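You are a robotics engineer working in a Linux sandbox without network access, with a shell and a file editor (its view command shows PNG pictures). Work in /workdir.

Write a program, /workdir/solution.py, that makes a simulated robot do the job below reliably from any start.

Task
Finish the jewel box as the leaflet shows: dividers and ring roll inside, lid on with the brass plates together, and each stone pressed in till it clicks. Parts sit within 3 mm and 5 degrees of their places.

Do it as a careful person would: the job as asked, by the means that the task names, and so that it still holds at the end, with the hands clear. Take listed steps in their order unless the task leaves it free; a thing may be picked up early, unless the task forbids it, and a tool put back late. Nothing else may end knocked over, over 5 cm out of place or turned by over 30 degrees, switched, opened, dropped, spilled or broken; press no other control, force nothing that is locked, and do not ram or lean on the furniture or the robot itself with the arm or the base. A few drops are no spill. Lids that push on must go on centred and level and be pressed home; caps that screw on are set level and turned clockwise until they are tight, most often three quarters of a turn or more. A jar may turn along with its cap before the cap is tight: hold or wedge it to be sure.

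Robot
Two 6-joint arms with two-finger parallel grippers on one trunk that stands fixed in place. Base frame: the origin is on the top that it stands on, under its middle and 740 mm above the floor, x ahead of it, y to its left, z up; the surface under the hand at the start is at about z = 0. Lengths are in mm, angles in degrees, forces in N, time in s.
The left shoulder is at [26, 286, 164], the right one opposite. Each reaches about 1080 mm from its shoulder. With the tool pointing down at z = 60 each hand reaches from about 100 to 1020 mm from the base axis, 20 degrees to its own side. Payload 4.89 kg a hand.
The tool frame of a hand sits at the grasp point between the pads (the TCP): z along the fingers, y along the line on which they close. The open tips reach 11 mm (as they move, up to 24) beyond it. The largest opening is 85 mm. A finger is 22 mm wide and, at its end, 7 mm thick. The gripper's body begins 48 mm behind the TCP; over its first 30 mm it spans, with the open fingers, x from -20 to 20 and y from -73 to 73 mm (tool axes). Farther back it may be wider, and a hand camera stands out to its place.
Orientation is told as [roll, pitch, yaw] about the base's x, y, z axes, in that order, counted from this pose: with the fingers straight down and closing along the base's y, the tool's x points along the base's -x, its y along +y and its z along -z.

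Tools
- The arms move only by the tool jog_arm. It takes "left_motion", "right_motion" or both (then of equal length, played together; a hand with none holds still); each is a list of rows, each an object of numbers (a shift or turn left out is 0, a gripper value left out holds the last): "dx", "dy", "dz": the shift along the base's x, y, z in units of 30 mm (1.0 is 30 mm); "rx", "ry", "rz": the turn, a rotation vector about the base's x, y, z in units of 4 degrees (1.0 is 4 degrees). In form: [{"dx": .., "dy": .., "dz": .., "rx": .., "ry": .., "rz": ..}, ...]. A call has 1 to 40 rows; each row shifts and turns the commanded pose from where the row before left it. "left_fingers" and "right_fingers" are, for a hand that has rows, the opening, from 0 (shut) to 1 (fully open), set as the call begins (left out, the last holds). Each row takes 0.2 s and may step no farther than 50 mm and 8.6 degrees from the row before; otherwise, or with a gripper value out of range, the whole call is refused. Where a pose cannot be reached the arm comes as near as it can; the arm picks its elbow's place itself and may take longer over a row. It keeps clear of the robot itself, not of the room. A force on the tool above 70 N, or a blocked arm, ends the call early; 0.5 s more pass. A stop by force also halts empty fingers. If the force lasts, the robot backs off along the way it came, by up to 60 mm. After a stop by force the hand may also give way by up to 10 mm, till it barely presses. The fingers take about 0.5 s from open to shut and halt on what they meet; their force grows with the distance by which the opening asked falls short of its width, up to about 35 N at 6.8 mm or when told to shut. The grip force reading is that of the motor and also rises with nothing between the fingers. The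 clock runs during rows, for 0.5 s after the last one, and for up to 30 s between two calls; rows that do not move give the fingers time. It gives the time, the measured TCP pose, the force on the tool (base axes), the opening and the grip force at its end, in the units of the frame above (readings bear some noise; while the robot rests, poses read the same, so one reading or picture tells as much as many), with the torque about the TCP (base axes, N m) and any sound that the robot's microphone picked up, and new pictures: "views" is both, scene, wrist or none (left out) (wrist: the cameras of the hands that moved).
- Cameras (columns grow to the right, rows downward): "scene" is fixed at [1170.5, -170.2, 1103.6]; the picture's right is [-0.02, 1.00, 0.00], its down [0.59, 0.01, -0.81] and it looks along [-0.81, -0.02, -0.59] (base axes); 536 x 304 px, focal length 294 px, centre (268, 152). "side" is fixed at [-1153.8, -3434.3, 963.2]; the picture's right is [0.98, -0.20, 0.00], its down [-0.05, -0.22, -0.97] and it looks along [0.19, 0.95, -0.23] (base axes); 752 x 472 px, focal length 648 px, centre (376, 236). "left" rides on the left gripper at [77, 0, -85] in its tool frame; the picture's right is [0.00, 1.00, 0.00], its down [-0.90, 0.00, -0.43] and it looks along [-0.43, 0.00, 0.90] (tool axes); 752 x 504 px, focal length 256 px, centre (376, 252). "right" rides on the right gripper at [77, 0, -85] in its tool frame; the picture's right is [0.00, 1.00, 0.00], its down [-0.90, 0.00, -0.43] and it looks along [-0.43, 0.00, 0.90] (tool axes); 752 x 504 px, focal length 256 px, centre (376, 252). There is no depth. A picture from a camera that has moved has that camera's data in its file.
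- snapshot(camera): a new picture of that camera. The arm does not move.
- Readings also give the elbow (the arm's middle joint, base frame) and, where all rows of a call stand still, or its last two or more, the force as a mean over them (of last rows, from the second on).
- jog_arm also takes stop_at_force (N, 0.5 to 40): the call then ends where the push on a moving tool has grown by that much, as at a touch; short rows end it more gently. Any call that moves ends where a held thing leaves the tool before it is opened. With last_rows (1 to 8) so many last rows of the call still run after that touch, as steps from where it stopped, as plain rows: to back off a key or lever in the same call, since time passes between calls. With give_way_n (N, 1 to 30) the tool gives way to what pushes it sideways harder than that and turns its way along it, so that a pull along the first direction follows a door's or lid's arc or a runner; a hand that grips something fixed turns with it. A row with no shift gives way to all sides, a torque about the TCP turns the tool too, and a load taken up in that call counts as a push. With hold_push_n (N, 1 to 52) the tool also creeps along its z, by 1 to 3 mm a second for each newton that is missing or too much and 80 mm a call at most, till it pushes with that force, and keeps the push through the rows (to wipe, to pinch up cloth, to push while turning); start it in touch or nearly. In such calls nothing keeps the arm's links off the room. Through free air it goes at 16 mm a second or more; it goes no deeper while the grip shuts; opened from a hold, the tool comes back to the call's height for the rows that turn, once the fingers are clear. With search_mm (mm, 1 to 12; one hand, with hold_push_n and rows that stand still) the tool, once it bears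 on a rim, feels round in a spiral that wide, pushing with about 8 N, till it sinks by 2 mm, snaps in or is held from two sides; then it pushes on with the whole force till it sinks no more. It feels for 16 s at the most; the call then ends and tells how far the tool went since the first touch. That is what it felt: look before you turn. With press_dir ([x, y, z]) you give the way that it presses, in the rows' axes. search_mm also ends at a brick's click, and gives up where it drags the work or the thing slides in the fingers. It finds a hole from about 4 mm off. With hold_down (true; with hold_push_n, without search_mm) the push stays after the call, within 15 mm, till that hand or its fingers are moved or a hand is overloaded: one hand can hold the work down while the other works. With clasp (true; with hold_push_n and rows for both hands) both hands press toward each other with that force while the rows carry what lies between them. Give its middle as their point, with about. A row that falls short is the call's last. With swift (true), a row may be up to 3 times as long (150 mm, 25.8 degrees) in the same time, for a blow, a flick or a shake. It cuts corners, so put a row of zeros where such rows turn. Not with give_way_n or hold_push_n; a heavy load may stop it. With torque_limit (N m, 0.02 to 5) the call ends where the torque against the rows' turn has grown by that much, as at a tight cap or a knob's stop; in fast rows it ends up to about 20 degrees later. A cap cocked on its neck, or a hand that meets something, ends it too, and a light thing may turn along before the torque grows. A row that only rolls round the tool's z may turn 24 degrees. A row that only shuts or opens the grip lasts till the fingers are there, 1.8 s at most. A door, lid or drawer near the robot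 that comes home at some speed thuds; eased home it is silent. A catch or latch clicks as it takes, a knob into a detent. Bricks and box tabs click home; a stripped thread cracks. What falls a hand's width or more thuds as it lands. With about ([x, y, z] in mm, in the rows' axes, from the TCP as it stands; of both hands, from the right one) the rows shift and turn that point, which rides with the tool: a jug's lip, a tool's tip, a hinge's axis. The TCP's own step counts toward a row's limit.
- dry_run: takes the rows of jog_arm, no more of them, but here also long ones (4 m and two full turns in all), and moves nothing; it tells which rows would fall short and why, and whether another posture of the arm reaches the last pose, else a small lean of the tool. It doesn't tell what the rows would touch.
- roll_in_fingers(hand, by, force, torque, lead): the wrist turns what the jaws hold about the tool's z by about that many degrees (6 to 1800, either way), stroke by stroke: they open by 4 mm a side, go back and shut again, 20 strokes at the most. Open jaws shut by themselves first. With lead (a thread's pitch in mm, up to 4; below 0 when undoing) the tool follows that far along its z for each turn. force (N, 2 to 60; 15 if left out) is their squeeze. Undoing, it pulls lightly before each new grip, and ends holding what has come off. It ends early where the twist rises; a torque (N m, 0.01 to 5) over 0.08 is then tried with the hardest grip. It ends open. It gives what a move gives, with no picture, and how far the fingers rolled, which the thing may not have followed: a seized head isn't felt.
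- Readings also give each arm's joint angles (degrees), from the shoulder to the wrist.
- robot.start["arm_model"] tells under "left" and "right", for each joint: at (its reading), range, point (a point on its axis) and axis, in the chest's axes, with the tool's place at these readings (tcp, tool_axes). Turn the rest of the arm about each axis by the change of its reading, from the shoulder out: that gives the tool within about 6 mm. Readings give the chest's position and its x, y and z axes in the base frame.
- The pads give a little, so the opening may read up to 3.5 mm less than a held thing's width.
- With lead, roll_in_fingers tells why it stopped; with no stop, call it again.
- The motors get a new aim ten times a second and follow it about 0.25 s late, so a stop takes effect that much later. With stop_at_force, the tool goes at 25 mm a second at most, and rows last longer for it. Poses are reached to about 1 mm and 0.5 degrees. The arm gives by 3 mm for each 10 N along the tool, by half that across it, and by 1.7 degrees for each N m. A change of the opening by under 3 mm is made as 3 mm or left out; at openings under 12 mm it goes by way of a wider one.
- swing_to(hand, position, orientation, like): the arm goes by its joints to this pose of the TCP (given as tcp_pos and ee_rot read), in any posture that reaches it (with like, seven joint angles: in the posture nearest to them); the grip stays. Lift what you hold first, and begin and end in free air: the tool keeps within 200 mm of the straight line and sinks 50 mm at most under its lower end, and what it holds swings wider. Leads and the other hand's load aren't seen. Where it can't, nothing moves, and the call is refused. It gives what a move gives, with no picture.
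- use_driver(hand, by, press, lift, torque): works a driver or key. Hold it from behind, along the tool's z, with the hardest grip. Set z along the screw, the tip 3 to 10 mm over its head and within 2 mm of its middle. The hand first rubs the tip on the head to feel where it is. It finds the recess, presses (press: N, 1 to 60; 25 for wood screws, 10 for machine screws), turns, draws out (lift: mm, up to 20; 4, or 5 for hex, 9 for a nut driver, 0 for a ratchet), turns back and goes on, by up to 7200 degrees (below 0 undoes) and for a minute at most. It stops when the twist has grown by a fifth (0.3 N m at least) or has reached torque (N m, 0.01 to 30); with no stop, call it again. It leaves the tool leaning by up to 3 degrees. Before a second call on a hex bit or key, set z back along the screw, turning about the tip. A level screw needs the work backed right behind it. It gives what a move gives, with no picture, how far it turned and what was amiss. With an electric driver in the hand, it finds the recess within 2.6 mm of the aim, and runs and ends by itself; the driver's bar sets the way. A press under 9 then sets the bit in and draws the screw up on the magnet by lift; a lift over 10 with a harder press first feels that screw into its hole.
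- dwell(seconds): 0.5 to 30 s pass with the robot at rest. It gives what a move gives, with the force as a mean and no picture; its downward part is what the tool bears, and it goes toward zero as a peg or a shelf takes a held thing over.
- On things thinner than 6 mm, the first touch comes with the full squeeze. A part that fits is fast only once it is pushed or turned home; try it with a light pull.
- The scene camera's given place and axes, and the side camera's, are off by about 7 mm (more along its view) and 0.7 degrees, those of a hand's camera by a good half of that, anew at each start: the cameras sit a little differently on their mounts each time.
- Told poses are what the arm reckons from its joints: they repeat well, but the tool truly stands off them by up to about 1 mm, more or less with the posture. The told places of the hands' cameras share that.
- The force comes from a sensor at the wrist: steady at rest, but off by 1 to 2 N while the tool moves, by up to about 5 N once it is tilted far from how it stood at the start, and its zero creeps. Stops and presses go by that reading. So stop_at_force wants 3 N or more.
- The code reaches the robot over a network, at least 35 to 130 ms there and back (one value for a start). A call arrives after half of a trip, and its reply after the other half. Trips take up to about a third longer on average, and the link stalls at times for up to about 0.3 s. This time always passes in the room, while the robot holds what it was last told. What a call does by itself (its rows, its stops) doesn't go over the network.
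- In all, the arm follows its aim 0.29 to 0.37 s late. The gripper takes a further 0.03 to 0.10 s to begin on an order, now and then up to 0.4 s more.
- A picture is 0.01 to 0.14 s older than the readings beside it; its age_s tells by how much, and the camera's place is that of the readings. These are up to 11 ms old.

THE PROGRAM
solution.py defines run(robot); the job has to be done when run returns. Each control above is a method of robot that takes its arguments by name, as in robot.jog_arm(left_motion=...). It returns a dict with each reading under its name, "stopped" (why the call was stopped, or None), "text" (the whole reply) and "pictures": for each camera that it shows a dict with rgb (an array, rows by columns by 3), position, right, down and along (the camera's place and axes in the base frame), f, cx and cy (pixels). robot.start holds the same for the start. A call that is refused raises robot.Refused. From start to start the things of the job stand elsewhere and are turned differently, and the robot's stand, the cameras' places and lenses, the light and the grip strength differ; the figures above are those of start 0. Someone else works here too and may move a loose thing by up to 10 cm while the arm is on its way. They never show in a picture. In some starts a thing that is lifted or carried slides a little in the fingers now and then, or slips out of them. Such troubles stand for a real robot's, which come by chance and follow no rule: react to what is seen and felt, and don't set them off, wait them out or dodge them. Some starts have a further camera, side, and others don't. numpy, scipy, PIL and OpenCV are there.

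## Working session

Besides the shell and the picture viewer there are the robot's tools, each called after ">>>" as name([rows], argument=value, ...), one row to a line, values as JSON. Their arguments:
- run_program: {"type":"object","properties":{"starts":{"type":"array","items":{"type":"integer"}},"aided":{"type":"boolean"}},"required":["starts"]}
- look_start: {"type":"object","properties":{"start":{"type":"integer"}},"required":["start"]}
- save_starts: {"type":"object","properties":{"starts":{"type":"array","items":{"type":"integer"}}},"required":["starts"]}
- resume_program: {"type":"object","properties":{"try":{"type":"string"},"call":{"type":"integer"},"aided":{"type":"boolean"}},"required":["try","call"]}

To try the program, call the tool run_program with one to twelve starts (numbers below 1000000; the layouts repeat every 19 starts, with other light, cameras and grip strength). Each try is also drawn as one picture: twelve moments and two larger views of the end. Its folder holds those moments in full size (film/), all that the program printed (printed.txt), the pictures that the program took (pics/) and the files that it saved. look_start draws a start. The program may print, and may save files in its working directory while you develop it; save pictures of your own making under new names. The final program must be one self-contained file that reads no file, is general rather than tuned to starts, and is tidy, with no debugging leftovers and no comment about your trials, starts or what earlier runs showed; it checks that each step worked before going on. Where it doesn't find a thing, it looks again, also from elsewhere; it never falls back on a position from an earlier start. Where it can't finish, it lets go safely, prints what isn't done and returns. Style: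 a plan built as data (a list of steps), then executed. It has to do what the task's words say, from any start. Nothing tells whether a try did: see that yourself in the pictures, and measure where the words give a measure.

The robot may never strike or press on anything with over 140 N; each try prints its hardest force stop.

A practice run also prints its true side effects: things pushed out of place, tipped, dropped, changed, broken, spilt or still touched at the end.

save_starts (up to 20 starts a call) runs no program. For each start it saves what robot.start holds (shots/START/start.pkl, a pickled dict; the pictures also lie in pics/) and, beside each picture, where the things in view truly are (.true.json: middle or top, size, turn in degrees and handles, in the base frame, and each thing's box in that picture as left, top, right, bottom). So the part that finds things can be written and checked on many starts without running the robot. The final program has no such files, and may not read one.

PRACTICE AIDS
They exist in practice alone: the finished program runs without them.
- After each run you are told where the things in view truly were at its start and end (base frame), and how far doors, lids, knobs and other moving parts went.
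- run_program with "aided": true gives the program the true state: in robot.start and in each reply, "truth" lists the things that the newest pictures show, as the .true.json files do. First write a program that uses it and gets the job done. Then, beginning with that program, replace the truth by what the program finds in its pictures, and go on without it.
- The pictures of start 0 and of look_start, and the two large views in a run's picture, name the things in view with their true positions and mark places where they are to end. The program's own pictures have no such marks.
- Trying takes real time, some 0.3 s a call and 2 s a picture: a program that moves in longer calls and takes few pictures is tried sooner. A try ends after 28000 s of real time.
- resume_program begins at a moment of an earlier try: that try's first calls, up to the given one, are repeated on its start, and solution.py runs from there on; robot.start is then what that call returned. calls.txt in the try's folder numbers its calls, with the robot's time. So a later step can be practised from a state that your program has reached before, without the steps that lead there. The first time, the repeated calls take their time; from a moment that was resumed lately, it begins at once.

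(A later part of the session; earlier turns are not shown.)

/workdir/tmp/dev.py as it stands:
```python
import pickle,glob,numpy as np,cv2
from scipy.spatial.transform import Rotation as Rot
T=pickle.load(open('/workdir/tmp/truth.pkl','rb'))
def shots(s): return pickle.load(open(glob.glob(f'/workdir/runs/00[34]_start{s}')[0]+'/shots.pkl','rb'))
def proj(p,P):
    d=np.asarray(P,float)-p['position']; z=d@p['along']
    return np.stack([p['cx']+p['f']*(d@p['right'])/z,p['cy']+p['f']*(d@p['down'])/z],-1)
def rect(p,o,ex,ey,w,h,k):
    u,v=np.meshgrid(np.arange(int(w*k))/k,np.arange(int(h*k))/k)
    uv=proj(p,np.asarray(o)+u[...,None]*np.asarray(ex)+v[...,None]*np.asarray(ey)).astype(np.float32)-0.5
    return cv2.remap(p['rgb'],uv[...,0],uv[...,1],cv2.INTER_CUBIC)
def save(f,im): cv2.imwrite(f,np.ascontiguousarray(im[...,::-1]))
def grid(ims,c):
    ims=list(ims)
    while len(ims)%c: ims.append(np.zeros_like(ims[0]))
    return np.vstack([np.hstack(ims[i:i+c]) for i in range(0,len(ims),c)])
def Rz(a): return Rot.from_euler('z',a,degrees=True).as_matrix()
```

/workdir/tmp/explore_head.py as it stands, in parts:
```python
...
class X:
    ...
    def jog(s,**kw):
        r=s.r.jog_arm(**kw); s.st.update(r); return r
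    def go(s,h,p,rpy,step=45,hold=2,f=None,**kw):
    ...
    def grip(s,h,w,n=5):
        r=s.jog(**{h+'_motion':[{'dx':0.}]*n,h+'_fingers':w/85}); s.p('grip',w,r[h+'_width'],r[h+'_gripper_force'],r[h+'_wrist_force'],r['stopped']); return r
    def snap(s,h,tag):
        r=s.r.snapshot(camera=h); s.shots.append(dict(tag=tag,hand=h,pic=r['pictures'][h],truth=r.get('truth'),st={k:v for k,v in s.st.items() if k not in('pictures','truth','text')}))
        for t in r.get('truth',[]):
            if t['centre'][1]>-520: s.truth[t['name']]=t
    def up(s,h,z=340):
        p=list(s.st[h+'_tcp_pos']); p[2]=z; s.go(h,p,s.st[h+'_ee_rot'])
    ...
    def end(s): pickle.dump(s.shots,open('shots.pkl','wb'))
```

View /workdir/tmp/a.png

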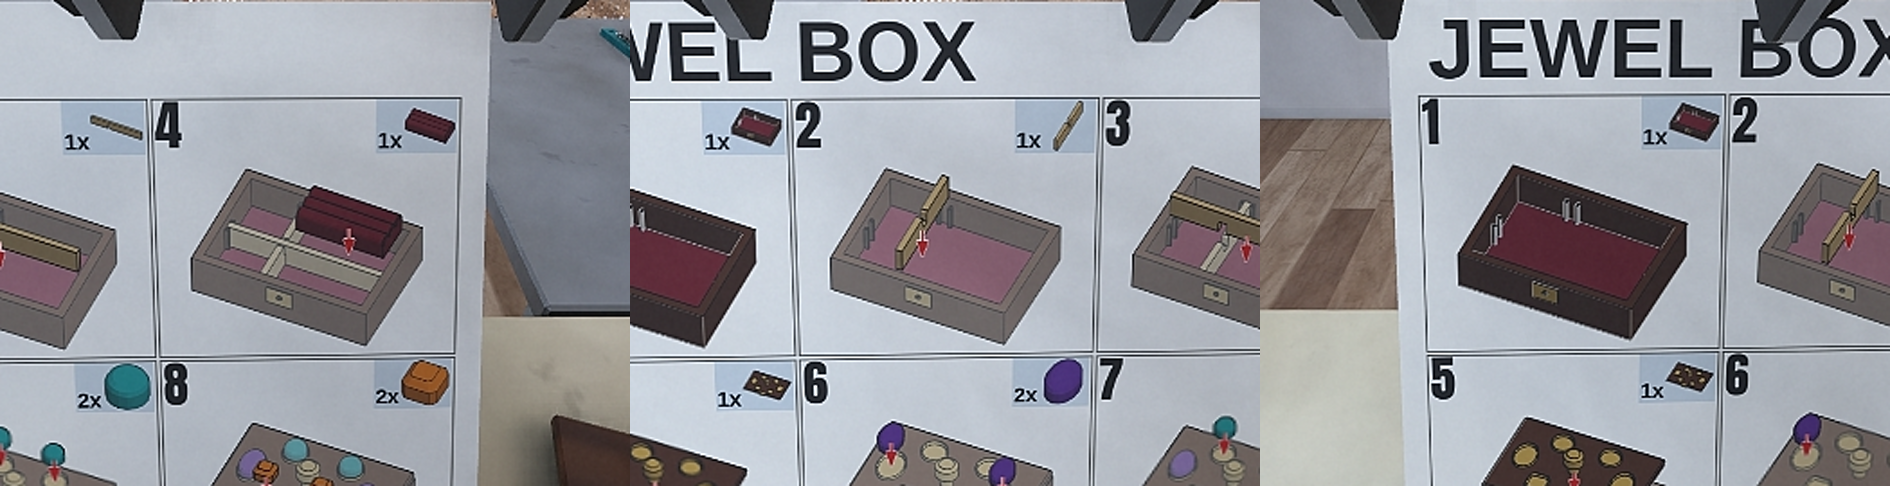

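View /workdir/tmp/b.png

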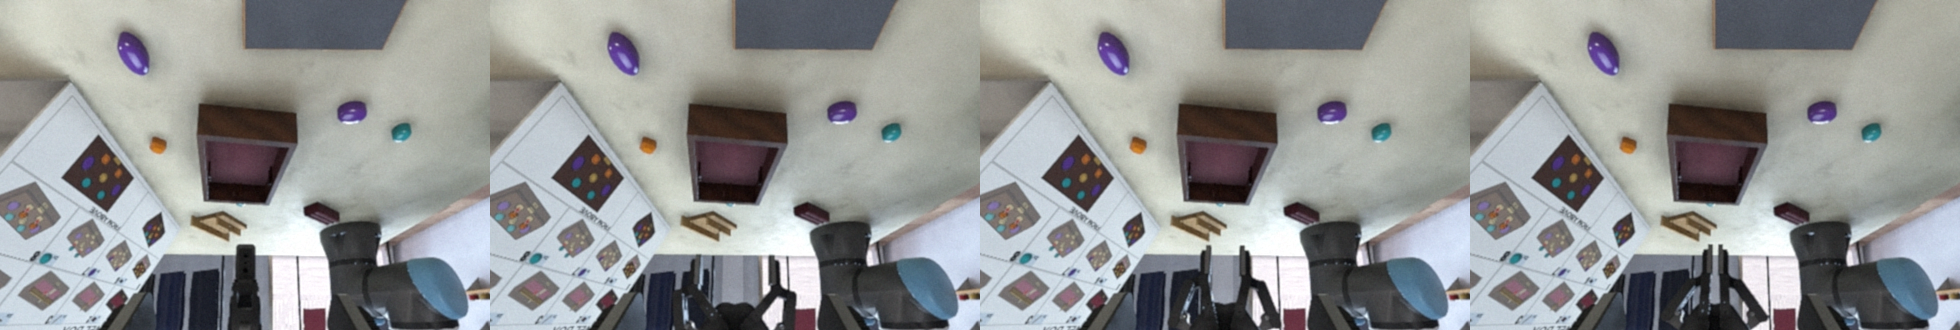

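```bash
cd /workdir/tmp; cat > fit0.py <<'EOF'
from dev import *
from scipy.optimize import least_squares
def camof(p,c):
    R=np.stack([p['right'],p['down'],p['along']],1); u,_,v=np.linalg.svd(R); R=u@v
    return R@Rot.from_rotvec(np.radians(c[3:6])).as_matrix(), p['position']+R@c[:3], p['f']*(1+c[6]/100), c[7]/100
def pr(p,c,P):
    R,t,f,k=camof(p,c); q=(P-t)@R; n=q[...,:2]/q[...,2:]; n=n*(1+k*(n**2).sum(-1,keepdims=True))
    return n*f+[p['cx']-.5,p['cy']-.5]
def loop(pts,step=4,trim=3):
    P=[];D=[]
    for a,b in zip(pts,pts[1:]+pts[:1]):
        a=np.array(a,float);b=np.array(b,float);l=np.linalg.norm(b-a)
        for s in np.arange(trim,l-trim+.01,step): P.append(a+(b-a)*s/l);D.append((b-a)/l)
    return np.array(P),np.array(D)
def rectl(a,b,z): return [(-a,-b,z),(a,-b,z),(a,b,z),(-a,b,z)]
def search(p,uv,n,r):
    s=np.arange(-r-2,r+2.01,.5); t=np.array([-n[:,1],n[:,0]]).T; im=p['rgb'].astype(np.float32)
    prof=0
    for o in(-2,-1,0,1,2):
        q=(uv[:,None]+s[None,:,None]*n[:,None]+o*t[:,None]).astype(np.float32)
        prof=prof+cv2.remap(im,q[...,0],q[...,1],cv2.INTER_LINEAR)/5
    g=np.linalg.norm(prof[:,4:]-prof[:,:-4],axis=2); s=s[2:-2]
    w=g*np.exp(-.5*(s/r)**2); w[:,[0,-1]]=0; pk=(g>=np.roll(g,1,1))&(g>=np.roll(g,-1,1)); k=np.argmax(w*pk,1).clip(1,len(s)-2); i=np.arange(len(k))
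    a,b,c=g[i,k-1],g[i,k],g[i,k+1]; d=s[k]+.5*np.clip(.5*(a-c)/np.minimum(a-2*b+c,-1e-6),-1,1)
    return d,b
def free(uv): return (uv[:,0]>12)&(uv[:,0]<740)&(uv[:,1]>12)&((uv[:,1]<280)|((abs(uv[:,0]-376)<75)&(uv[:,1]<425)))
if __name__=='__main__':
  sh=pickle.load(open('../runs/005_start4/shots.pkl','rb'))
  V=[x['pic'] for x in sh if x['tag']=='box']
  def model(g):
    a=loop(rectl(80,55,42));b=loop(rectl(72,47,42)); P=np.vstack([a[0]*[g[0]/80,g[1]/55,1],b[0]*[g[2]/72,g[3]/47,1]]);P[:,2]=g[4]
    return P,np.vstack([a[1],b[1]])
  for name,fr in (('6dof',[0,1,2,3,4,5,8,9,10]),('+geom',[0,1,2,3,4,5,8,9,10,11,12,13,14]),('+f',[0,1,2,3,4,5,6,8,9,10,11,12,13,14]),('+f,k',[0,1,2,3,4,5,6,7,8,9,10,11,12,13,14])):
    x=np.r_[np.zeros(8),335,82,-95,80,55,72,47,42.]
    for r in (10,7,4,3,2,2):
        obs=[]
        for p in V:
            P,D=model(x[11:]);W=P@Rz(x[10]).T+[x[8],x[9],0];uv=pr(p,x,W);t=pr(p,x,W+D@Rz(x[10]).T)-uv;t/=np.linalg.norm(t,axis=1)[:,None];n=np.c_[t[:,1],-t[:,0]]
            d,g=search(p,uv,n,r);ok=free(uv)&(g>12)
            if r>5: ok&=np.arange(len(P))<len(loop(rectl(80,55,42))[0])
            obs.append((ok,uv+d[:,None]*n,n))
        def res(y,split=False):
            z=x.copy();z[fr]=y;P,D=model(z[11:]);W=P@Rz(z[10]).T+[z[8],z[9],0]
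            o=[((pr(p,z,W)-u)*n).sum(1)[ok] for p,(ok,u,n) in zip(V,obs)]
            return o if split else np.r_[np.concatenate(o),(z[11:15]-[80,55,72,47])*(30 if r>5 else .01)]
        s=least_squares(res,x[fr],loss='cauchy',f_scale=r/6);x[fr]=s.x
    print(name,np.round(x,2),'\n  ',[round(float(np.median(abs(o))),2) for o in res(s.x,1)])
    if name=='6dof': np.save('cal4.npy',x)
EOF
python3 fit0.py; python3 -c "
from dev import *
sh=pickle.load(open('../runs/005_start4/shots.pkl','rb'))
save('b.png',grid([cv2.resize((255*(x['pic']['rgb'][230:460,260:490]/255)**.6).astype('uint8'),None,fx=2,fy=2,interpolation=cv2.INTER_CUBIC) for x in sh[-4:]],4))
"
```

```text
6dof [ 1.2700e+00  2.3000e-01  8.8100e+00  2.9000e-01 -3.5000e-01  2.0000e-02
  0.0000e+00  0.0000e+00  3.3516e+02  8.1570e+01 -9.4690e+01  8.0000e+01
  5.5000e+01  7.2000e+01  4.7000e+01  4.2000e+01] 
   [0.24, 0.28, 0.31, 0.3, 0.25, 0.13, 0.22, 0.23, 0.23, 0.18]
+geom [ 1.3600e+00  2.2000e-01  8.2800e+00  2.8000e-01 -3.7000e-01 -2.0000e-02
  0.0000e+00  0.0000e+00  3.3515e+02  8.1540e+01 -9.4650e+01  8.0120e+01
  5.5070e+01  7.2360e+01  4.7360e+01  4.2000e+01] 
   [0.22, 0.16, 0.21, 0.09, 0.1, 0.11, 0.09, 0.2, 0.12, 0.09]
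+f [ 1.3600e+00  2.1000e-01  8.1700e+00  2.9000e-01 -3.8000e-01  1.0000e-02
  4.9000e-01  0.0000e+00  3.3515e+02  8.1530e+01 -9.4680e+01  7.9800e+01
  5.4850e+01  7.2090e+01  4.7170e+01  4.2000e+01] 
   [0.21, 0.2, 0.18, 0.08, 0.1, 0.11, 0.07, 0.2, 0.11, 0.09]
+f,k [ 1.3500e+00  2.2000e-01  7.9400e+00  3.0000e-01 -3.7000e-01  2.0000e-02
  6.2000e-01  3.4000e-01  3.3515e+02  8.1530e+01 -9.4680e+01  7.9730e+01
  5.4820e+01  7.2040e+01  4.7150e+01  4.2000e+01] 
   [0.21, 0.21, 0.19, 0.09, 0.1, 0.12, 0.08, 0.18, 0.12, 0.08]
```

View /workdir/tmp/b.png

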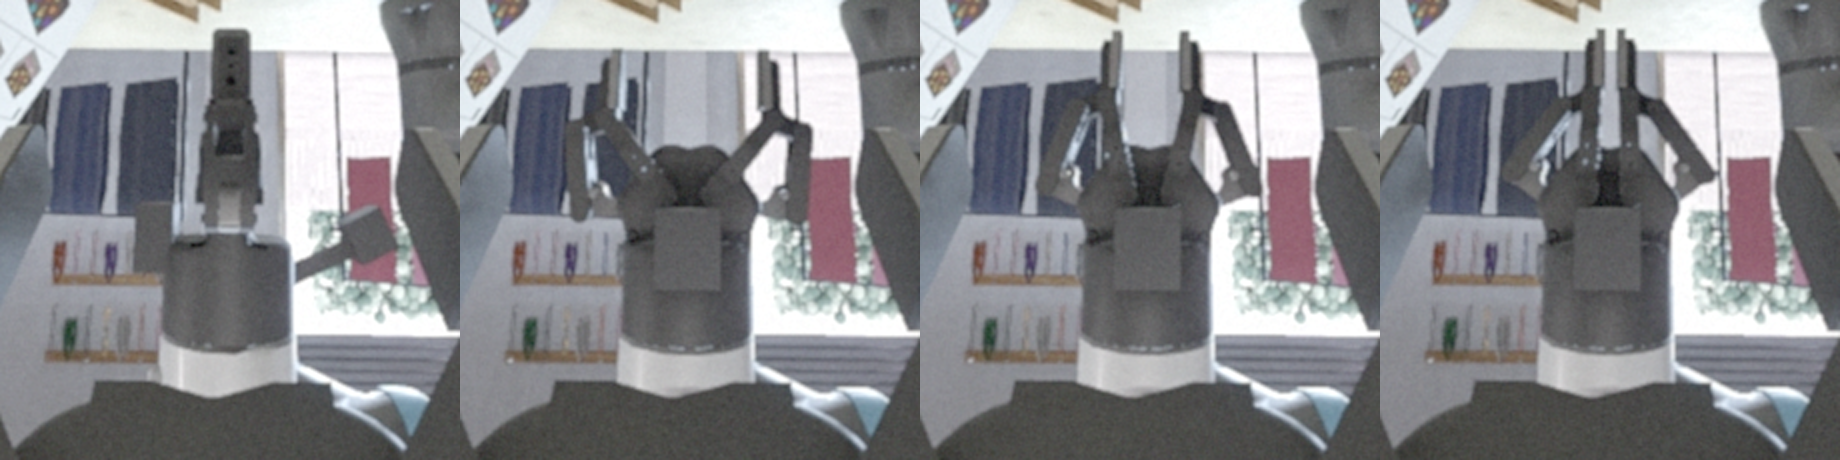

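```bash
cd /workdir/tmp; cat > meas.py <<'EOF'
from fit0 import *
np.set_printoptions(suppress=True,precision=2,linewidth=160)
sh=pickle.load(open('../runs/005_start4/shots.pkl','rb'))
C=np.array([1.36,.21,8.2,.29,-.38,0,.3,0])
def views(t): return [x['pic'] for x in sh if x['tag']==t]
def fitgeom(V,model,x0,fr,rs=(6,4,3,2,2),pose=None,gmin=10,fv=free):
    x=np.array(x0,float)
    def world(z):
        P,D=model(z[3:] if pose is None else z); q=z[:3] if pose is None else pose
        return P@Rz(q[2]).T+[q[0],q[1],0],D@Rz(q[2]).T
    for r in rs:
        obs=[]
        for p in V:
            W,D=world(x);uv=pr(p,C,W);t=pr(p,C,W+D*.1)-uv;t/=np.linalg.norm(t,axis=1)[:,None];n=np.c_[t[:,1],-t[:,0]]
            d,g=search(p,uv,n,r);obs.append((fv(uv)&(g>gmin),uv+d[:,None]*n,n))
        def res(y):
            z=x.copy();z[fr]=y;W,_=world(z); return np.concatenate([((pr(p,C,W)-u)*n).sum(1)[ok] for p,(ok,u,n) in zip(V,obs)])
        s=least_squares(res,x[fr],loss='cauchy',f_scale=r/6);x[fr]=s.x
    return x,np.median(abs(s.fun))
def ortho(p,pose,o,ex,ey,w,h,k,gam=1):
    u,v=np.meshgrid(np.arange(int(w*k))/k,np.arange(int(h*k))/k)
    P=np.asarray(o)+u[...,None]*np.asarray(ex)+v[...,None]*np.asarray(ey)
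    uv=pr(p,C,P@Rz(pose[2]).T+[pose[0],pose[1],0]).astype(np.float32)
    im=cv2.remap(p['rgb'],uv[...,0],uv[...,1],cv2.INTER_CUBIC)
    return (255*(im/255)**gam).astype('uint8')
def ell(cx,cy,a,b,z,n=24):
    t=np.arange(n)*2*np.pi/n; return np.c_[cx+a*np.cos(t),cy+b*np.sin(t),z+0*t],np.c_[-a*np.sin(t),b*np.cos(t),0*t]/max(a,b)
if __name__=='__main__':
    V=views('lid')
    def m(g):
        P,D=loop(rectl(80,55,0)); return P*[g[0]/80,g[1]/55,1]+[0,0,g[2]],D
    x,e=fitgeom(V,m,[564,-168,75,80,55,13],[0,1,2,3,4,5]); print(x,e)
    np.save('lidpose.npy',x)
    save('a.png',grid([ortho(V[i],x,(-90,65,x[5]+4),(1,0,0),(0,-1,0),180,130,5) for i in (0,2,3,4)],2))
EOF
python3 meas.py
```

```text
[ 564.76 -168.37   74.4    79.86   54.89   15.32] 0.1610279482122326
```

View /workdir/tmp/a.png

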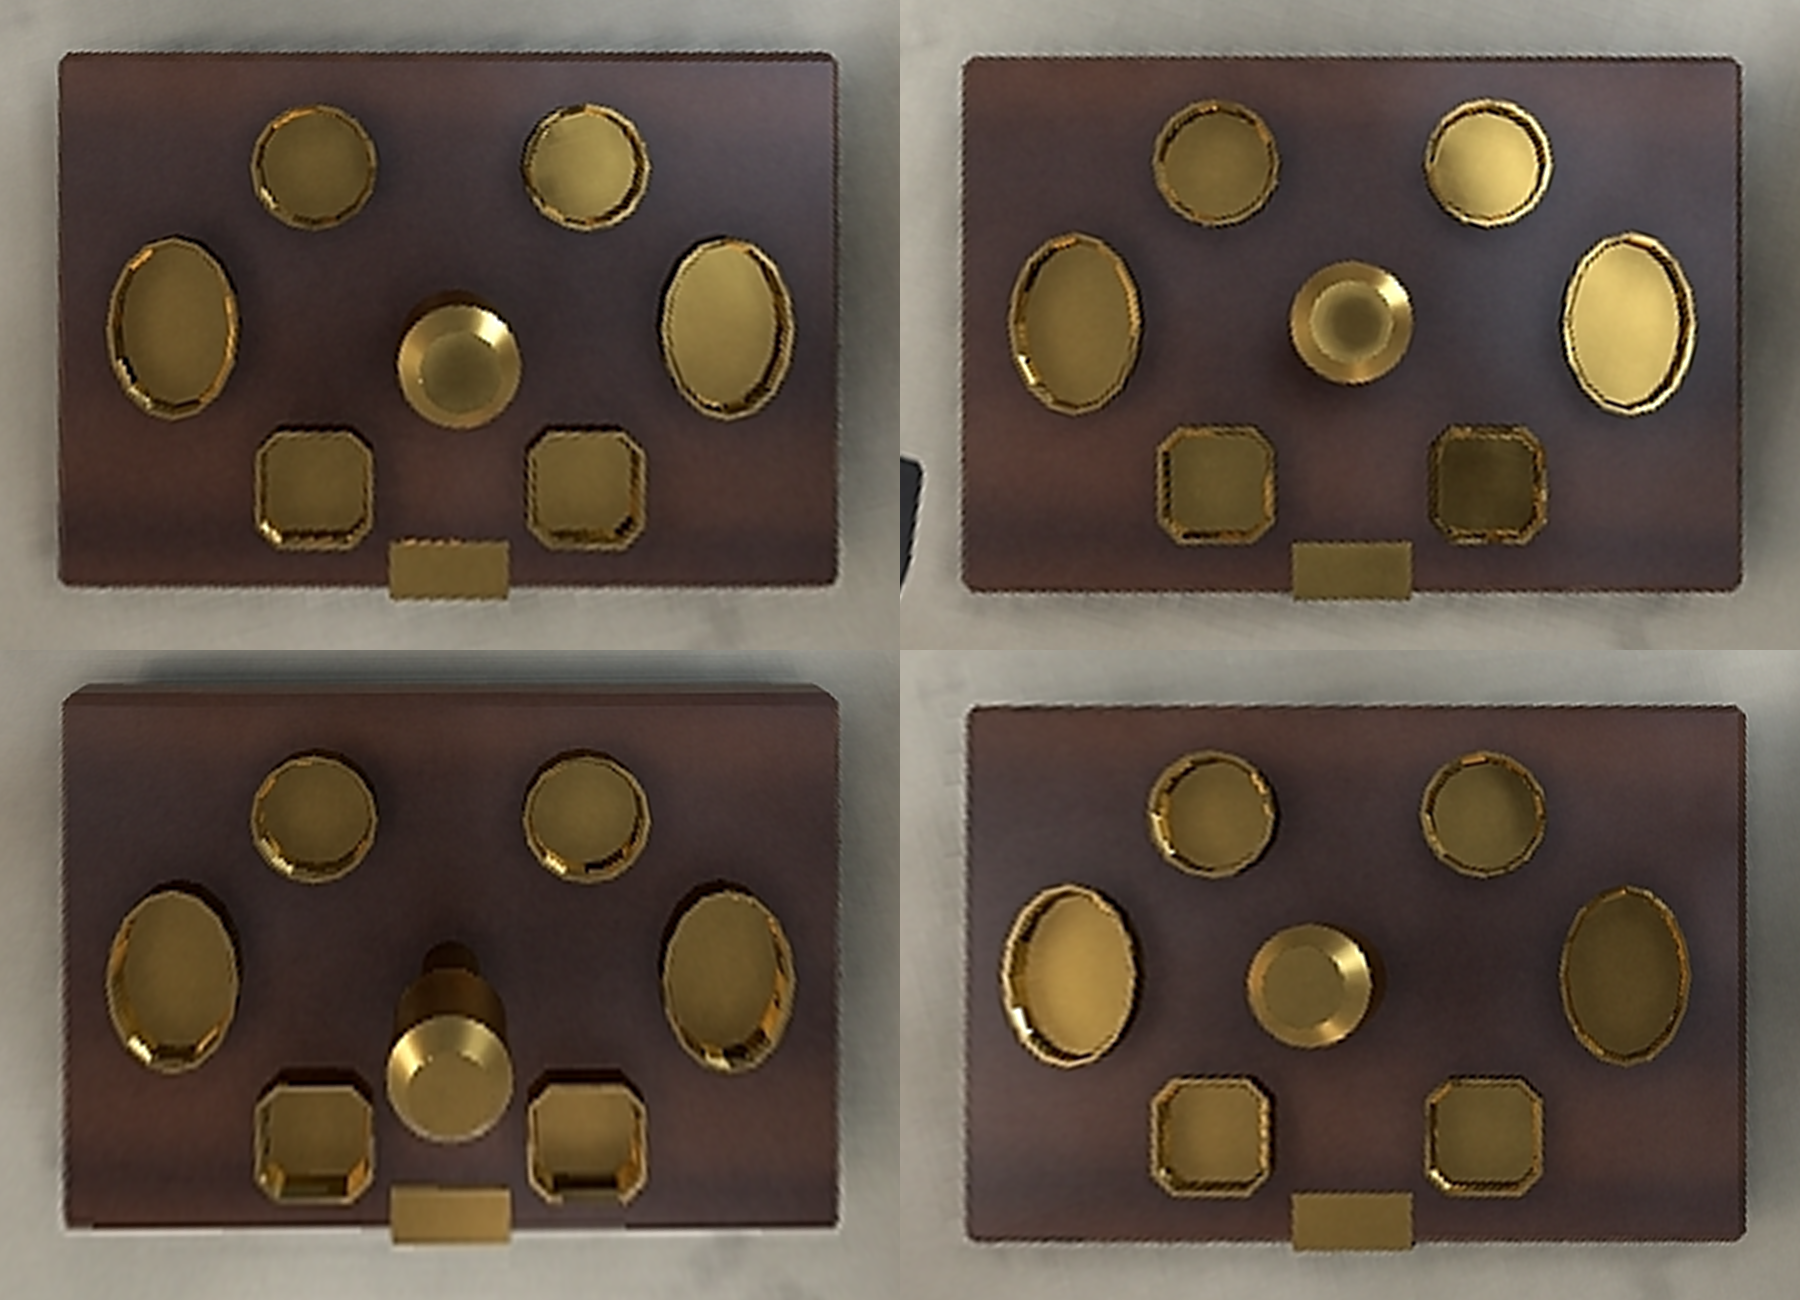

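```bash
cd /workdir/tmp; cat > meas2.py <<'EOF'
from meas import *
lp=np.load('lidpose.npy'); V=views('lid')
def two(f):
    def m(g):
        a=f(g,1);b=f(g,-1);return np.vstack([a[0],b[0]]),np.vstack([a[1],b[1]])
    return m
print('oval',fitgeom(V,two(lambda g,s:ell(s*g[0],g[1],g[2],g[3],g[4],40)),[55,0,13,18,19.3],[0,1,2,3,4],rs=(2,1.5,1.5,1),pose=lp))
print('round',fitgeom(V,two(lambda g,s:ell(s*g[0],g[1],g[2],g[3],g[4],40)),[27,32,12.5,12.5,19.3],[0,1,2,3,4],rs=(2,1.5,1.5,1),pose=lp))
def sq(g,s):
    P,D=loop(rectl(12,12,0),2,5);return P*[g[2]/12,g[3]/12,1]+[s*g[0],g[1],g[4]],D
print('square',fitgeom(V,two(sq),[27,-32.5,12,12,19.3],[0,1,2,3,4],rs=(2,1.5,1.5,1),pose=lp))
print('knob top',fitgeom(V,lambda g:ell(g[0],g[1],g[2],g[2],g[3],40),[0,0,6.5,46],[0,1,2,3],rs=(2,1.5,1.5,1),pose=lp))
print('knob rim',fitgeom(V,lambda g:ell(g[0],g[1],g[2],g[2],g[3],40),[0,0,10,43],[0,1,2,3],rs=(2,1.5,1.5,1),pose=lp))
def pl(g):
    P,D=loop(rectl(12,6,0),2,2);return P*[g[2]/12,g[3]/6,1]+[g[0],g[1],g[4]],D
print('plate',fitgeom(V,pl,[0,-49.5,12,5.5,16.5],[0,1,2,3,4],rs=(3,2,1.5,1.5,1),pose=lp))
bp=[335.15,81.53,-94.68];B=views('box')
ims=[ortho(B[i],bp,(-82,57,30),(1,0,0),(0,-1,0),164,114,3.8,.5) for i in (1,4,7)]
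# wall views
ims2=[ortho(B[0],bp,(-82,47,44),(1,0,0),(0,0,-1),164,44,3.8,.5),ortho(B[3],bp,(72,82,44),(0,-1,0),(0,0,-1),164,44,3.8,.5),ortho(B[8],bp,(-72,-82,44),(0,1,0),(0,0,-1),164,44,3.8,.5)]
R=views('rack');rp=[392,361,-59]
ims3=[ortho(R[i],rp,(-82,57,29),(1,0,0),(0,-1,0),164,114,3.8) for i in (0,3,5)]
ims4=[ortho(R[1],rp,(-82,-29,36),(1,0,0),(0,0,-1),164,44,3.8),ortho(R[1],rp,(-82,23,36),(1,0,0),(0,0,-1),164,44,3.8),ortho(R[0],rp,(-82,23,36),(1,0,0),(0,0,-1),164,44,3.8)]
save('a.png',np.vstack([grid(i,3) for i in (ims,ims2,ims3,ims4)]))
EOF
python3 meas2.py
```

```text
oval (array([54.9 ,  0.02, 12.91, 17.88, 21.39]), np.float64(0.2294759362334478))
round (array([26.99, 32.01, 12.39, 12.45, 21.19]), np.float64(0.21335757679548253))
square (array([ 26.91, -31.88,  11.63,  11.62,  21.75]), np.float64(0.20895034376373178))
knob top (array([-0.04,  0.09,  6.94, 46.4 ]), np.float64(0.2127184078770639))
knob rim (array([-0.06,  0.09, 10.47, 43.23]), np.float64(0.144958469638212))
plate (array([ -0.04, -49.86,  11.98,   5.78,  17.96]), np.float64(0.11213517257496469))
```

View /workdir/tmp/a.png

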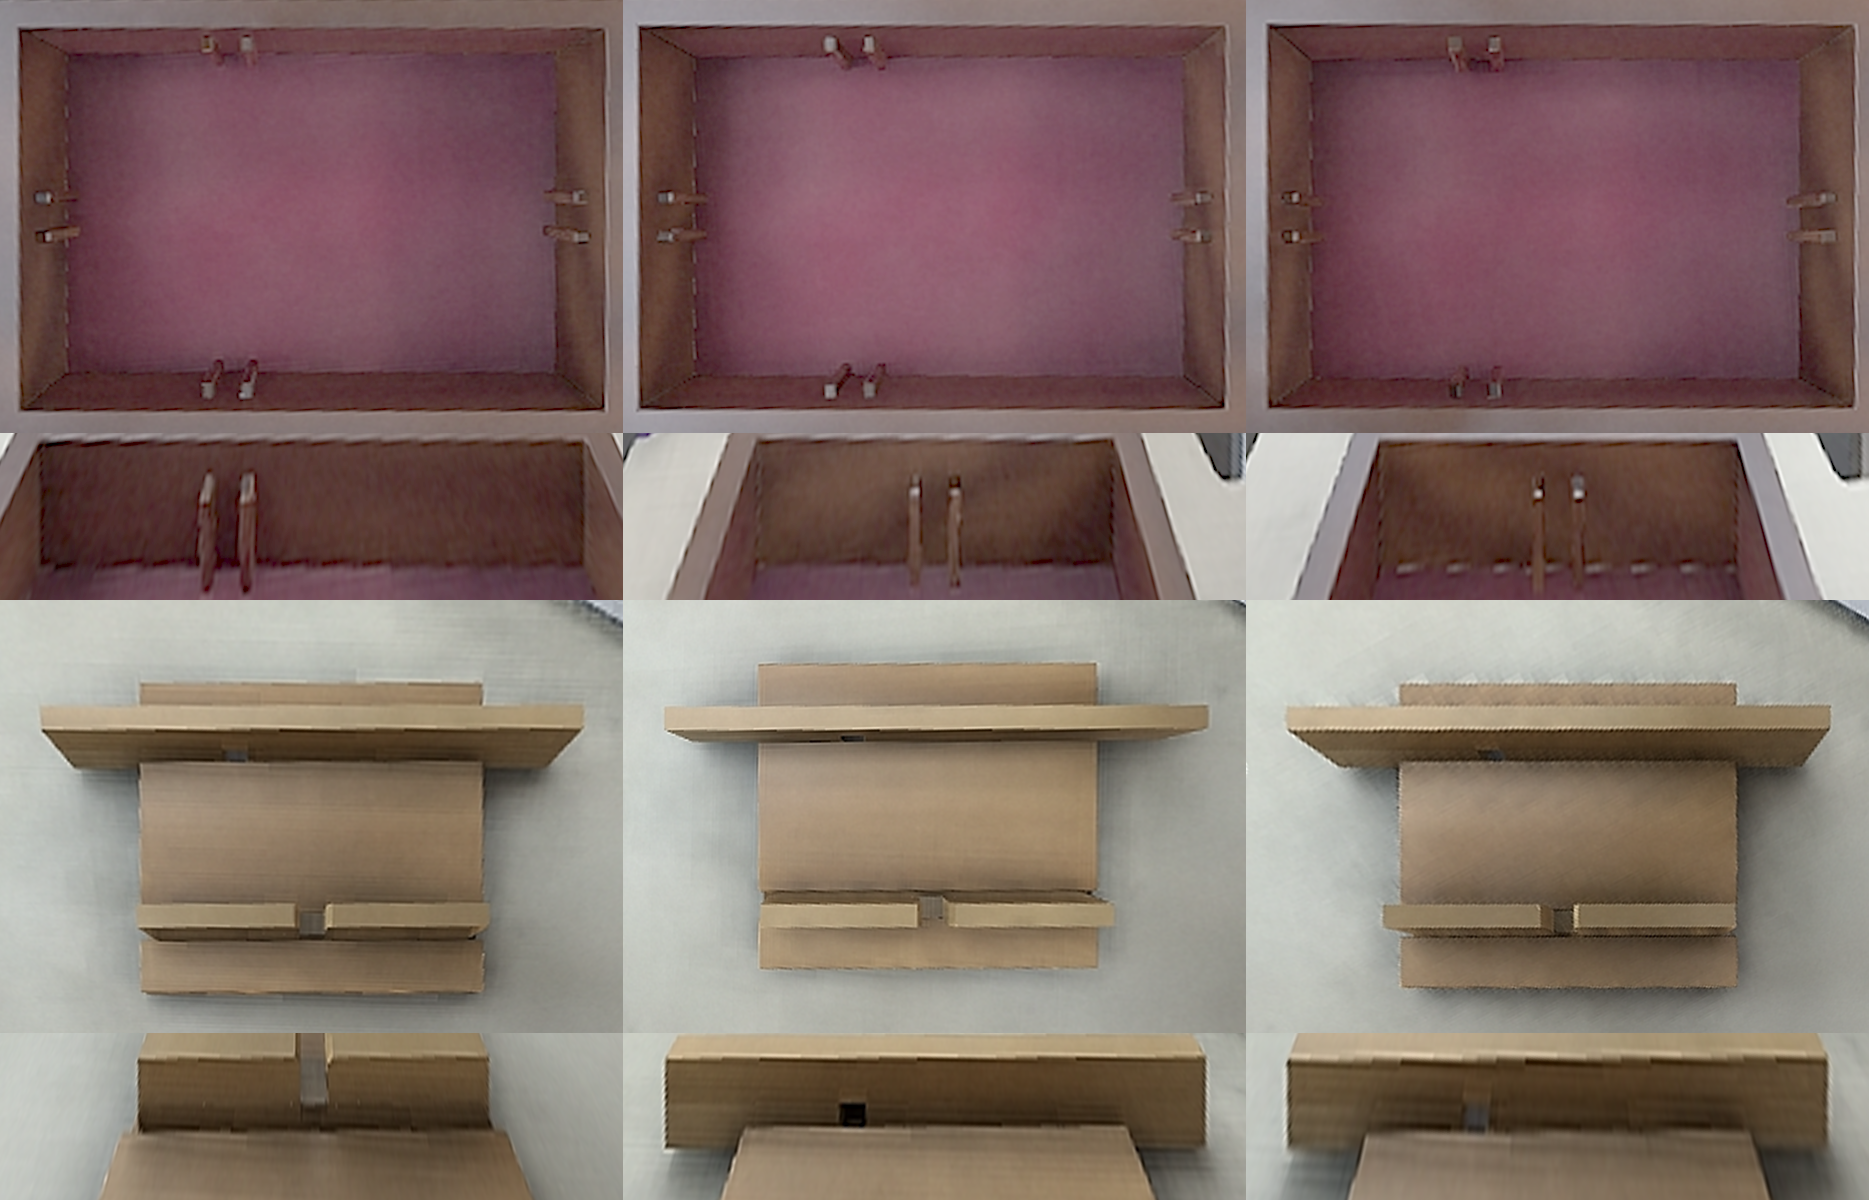

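```bash
cd /workdir/tmp; cat > meas3.py <<'EOF'
from meas import *
ims=[]
for n,b in (('oval',[428,-46,8]),('square',[447,74,7]),('round',[341,237,8])):
    for p in views(n):
        u=pr(p,C,np.array(b,float)); ims.append(cv2.resize(cv2.getRectSubPix(p['rgb'],(76,76),tuple(map(float,u))),None,fx=4,fy=4,interpolation=cv2.INTER_CUBIC))
top=grid(ims,6)
L=views('leaf'); lp=[596,193,-89]
e=np.array([0,-146.5,-265]);e/=np.linalg.norm(e)
o=np.array([-210,50,265])
a=ortho(L[0],lp,o+[310,0,0]+e*35,(1,0,0),e,101.34,85,9); b=ortho(L[1],lp,o+[105,0,0]+e*35,(1,0,0),e,101.34,85,9)
save('a.png',np.vstack([top,np.hstack([a,b])]))
EOF
python3 meas3.py
```

```text
(no output)
```

View /workdir/tmp/a.png

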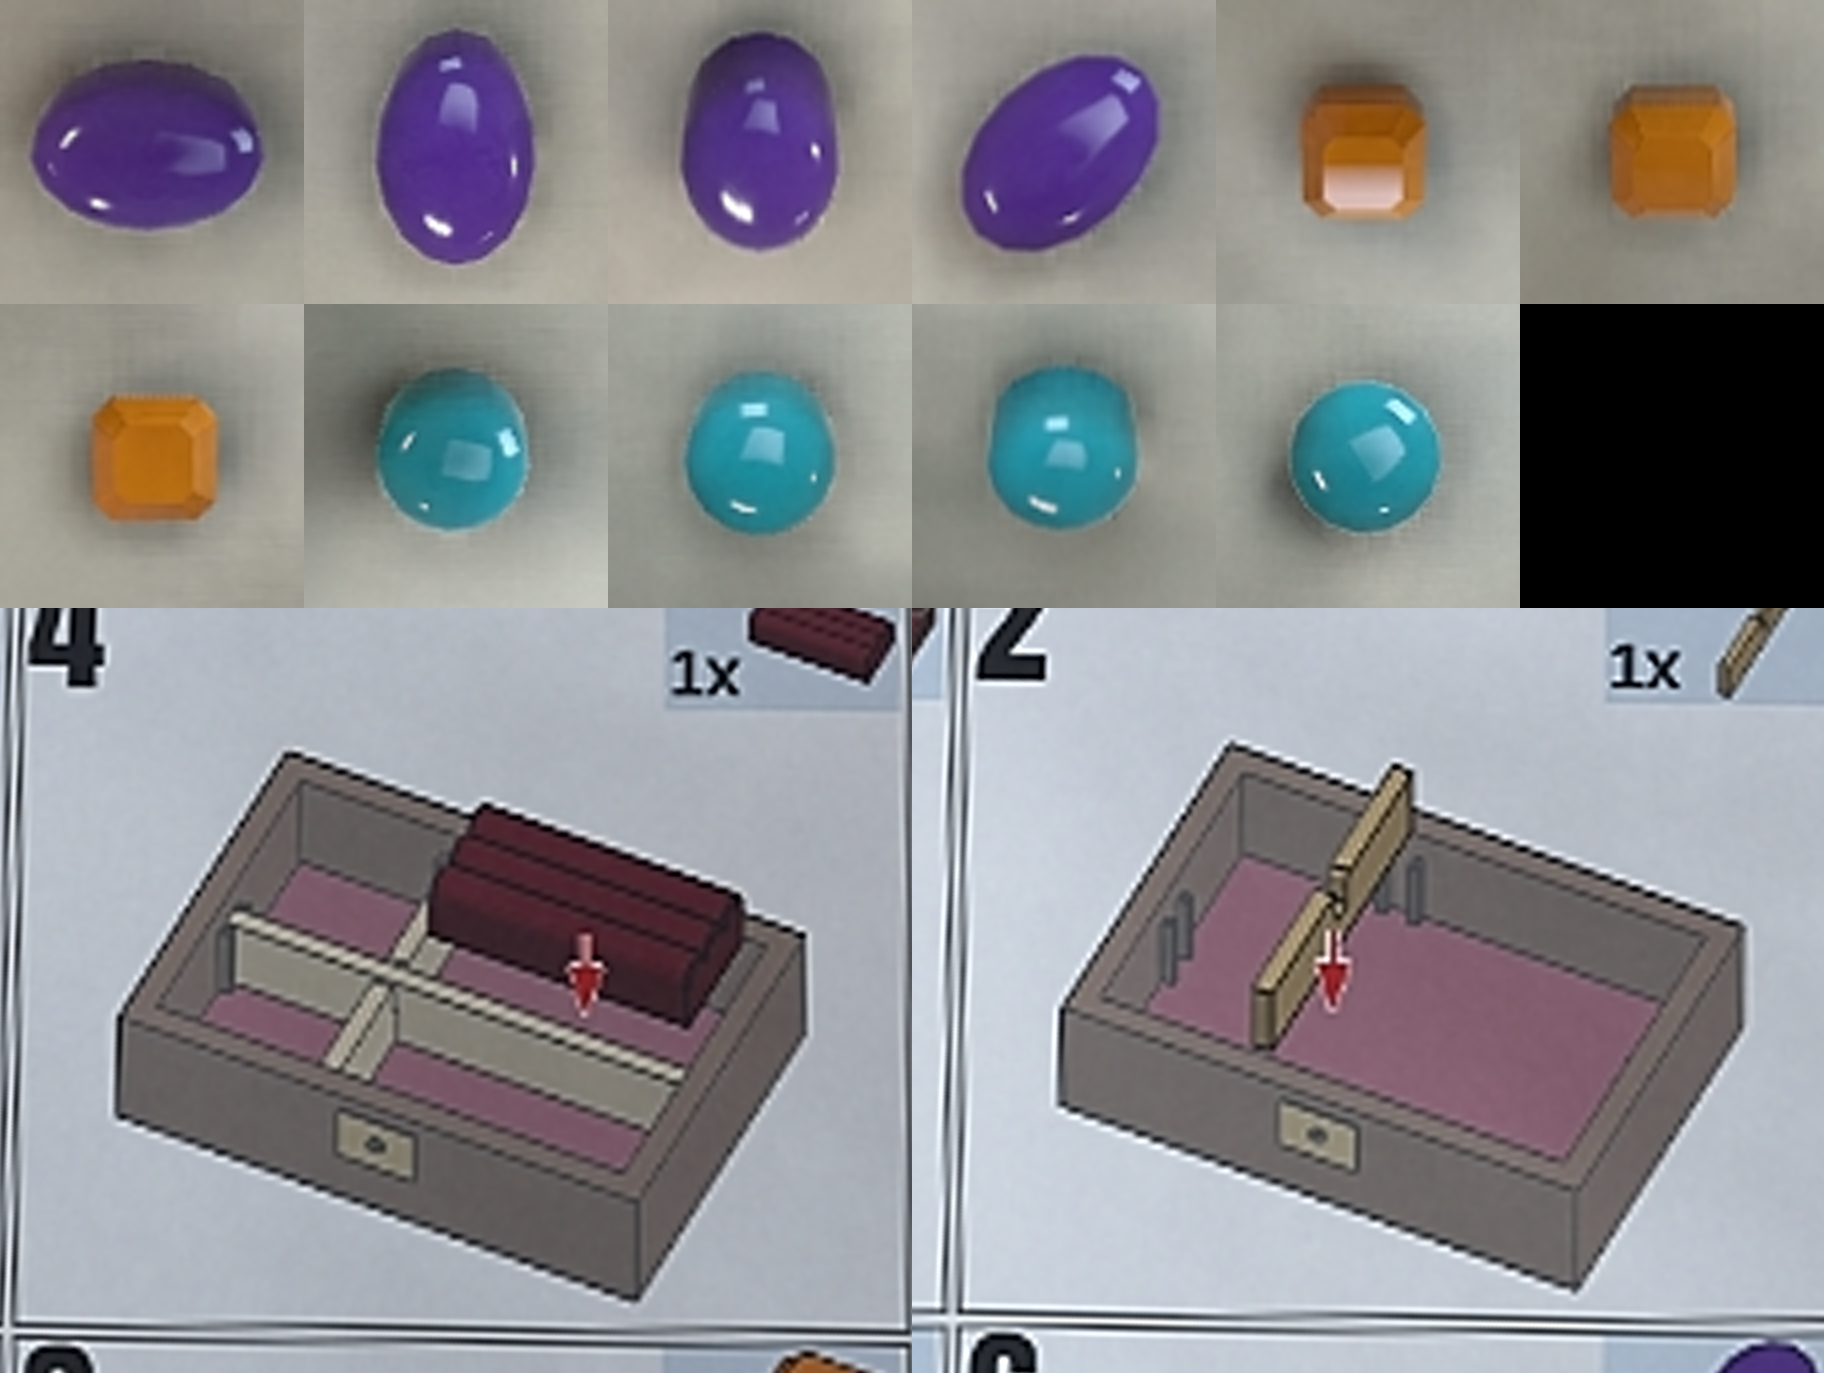

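```bash
cd /workdir
cp tmp/explore_head.py solution.py; cat >> solution.py <<'EOF'
def run(robot):
    x=X(robot); L,R='left','right'
    x.up(L); x.up(R); x.go(R,[450,-400,340],[0,0,0]); x.go(L,[400,300,300],[0,0,0])
    bp=np.array([335.15,81.53,0]); by=-94.68; Q=Rz(by)
    def pick(h,p,yaw,w,z,wg=0):
        x.go(h,[p[0],p[1],130],[0,0,yaw],f=w); x.go(h,[p[0],p[1],z],[0,0,yaw],step=25); x.grip(h,wg); x.snap(h,'held'); x.go(h,[p[0],p[1],130],[0,0,yaw],step=25)
    def put(h,p,yaw,z0,z,w,F=6):
        x.go(h,[p[0],p[1],130],[0,0,yaw]); x.go(h,[p[0],p[1],z0],[0,0,yaw],step=25); x.snap(h,'over')
        r=x.go(h,[p[0],p[1],z],[0,0,yaw],step=2,stop_at_force=F); x.snap(h,'down'); x.grip(h,w); x.go(h,[p[0],p[1],130],[0,0,yaw],step=25); x.snap(h,'after')
        x.p([(t['name'],np.round((np.array(t['centre'])-bp)@Q,1).tolist(),t['yaw'],t['tilt']) for t in x.shots[-1]['truth'] if np.linalg.norm(np.array(t['centre'])-bp)<100])
    pick(L,[369.9,347.3],-59,30,39.5); put(L,bp+Q@[-22,0,0],by+90,82,41,16)
    pick(L,[414.4,374.1],-59,30,39.5); put(L,bp,by,82,41,16)
    x.go(L,[300,200,130],[0,0,-41])
    pick(L,[171,283],-41,56,36.5);x.go(L,[300,200,130],[0,0,-41]); put(L,bp+Q@[26.5,25,0],by,90,66.5,44)
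    x.go(L,[400,-50,150],[0,0,0]); x.go(L,[500,-168,150],[0,0,74.4]);
    pick(L,[564.76,-168.37],74.4,40,50); x.go(L,[450,-150,150],[0,0,40]); x.go(L,[400,-50,150],[0,0,-30]); put(L,bp,by,98,78,40)
    for (sx,sy,yaw),(cx,cy,ty),h in [((428,-46,14-90),(55,0,by+90),16),((341,237,-4.7),(27,32,by+90),16),((447,74,-35),(27,-32,by+90),14)]:
        pick(L,[sx,sy],yaw,48,30.5); p=bp+Q@[cx,cy,0]; put(L,p,ty,95,76,44 if sx==428 else 32)
        x.go(L,[p[0],p[1],100],[0,0,ty],f=0)
        r=x.go(L,[p[0],p[1],80],[0,0,ty],step=2,stop_at_force=4)
        for k in range(8):
            r=x.jog(left_motion=[{'dz':-1.5/30}]+[{'dz':0.}]*2); x.p(r['left_tcp_pos'],r['left_wrist_force'],[l for l in r['text'].split('\n') if not l.startswith(('left','right','chest','t:'))],[k for k in r if not k.startswith(('left','right','chest'))])
            if r['left_wrist_force'][2]>35: break
        x.go(L,[p[0],p[1],130],[0,0,ty],f=48); x.snap(L,'after')
        x.p([(t['name'],np.round((np.array(t['centre'])-bp)@Q,1).tolist(),t['yaw'],t['tilt']) for t in x.shots[-1]['truth'] if np.linalg.norm(np.array(t['centre'])-bp)<100])
    x.end()
EOF
```

```text
(no output)
```

>>> run_program(starts=[4], aided=true)

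```text
start 4: the program ran to its end; ended at 202 s after 137 calls; force stops 0; side effects: none; picture: runs/006_start4/film.png
truly, at the start (base frame, mm): jewel box middle [335.0, 82.0, 21.0], turned -95.0 degrees; short divider middle [370.0, 347.0, 17.0], turned -59.0 degrees; long divider middle [414.0, 374.0, 17.0], turned -59.0 degrees; ring roll middle [171.0, 283.0, 12.0], turned -41.0 degrees; jewel box lid middle [564.0, -168.0, 23.0], turned 75.0 degrees; oval stone middle [428.0, -46.0, 8.0], turned 14.0 degrees; round stone middle [341.0, 237.0, 8.0], turned 32.0 degrees; square stone middle [447.0, 74.0, 7.0], turned 55.0 degrees; leaflet middle [596.0, 193.0, 133.0], turned -89.0 degrees; divider rack middle [392.0, 361.0, 6.0], turned -59.0 degrees; stone board middle [273.0, -140.0, 3.0], turned -90.0 degrees
truly, at the end (base frame, mm): jewel box middle [336.0, 81.0, 21.0], turned -95.0 degrees; short divider middle [337.0, 104.0, 21.0], turned -5.0 degrees; long divider middle [336.0, 82.0, 21.0], turned -95.0 degrees; ring roll middle [171.0, 283.0, 12.0], turned -41.0 degrees; jewel box lid middle [336.0, 82.0, 58.0], turned -95.0 degrees; oval stone middle [331.0, 27.0, 60.0], turned 84.0 degrees; oval stone middle [213.0, 16.0, 8.0], turned -89.0 degrees; round stone middle [306.0, 112.0, 60.0], turned -101.0 degrees; square stone middle [301.0, 58.0, 59.0], turned 85.0 degrees; stone board middle [273.0, -140.0, 3.0], turned -90.0 degrees; leaflet middle [596.0, 193.0, 133.0], turned -89.0 degrees; divider rack middle [392.0, 361.0, 6.0], turned -59.0 degrees; scrap tray middle [415.0, -540.0, 11.0], turned -90.0 degrees; candle cup middle [355.0, -740.0, 189.0], turned -90.0 degrees; drip pan middle [355.0, -740.0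, 170.0], turned -90.0 degrees; purple cone bead middle [355.0, -740.0, 153.0], turned -90.0 degrees
```

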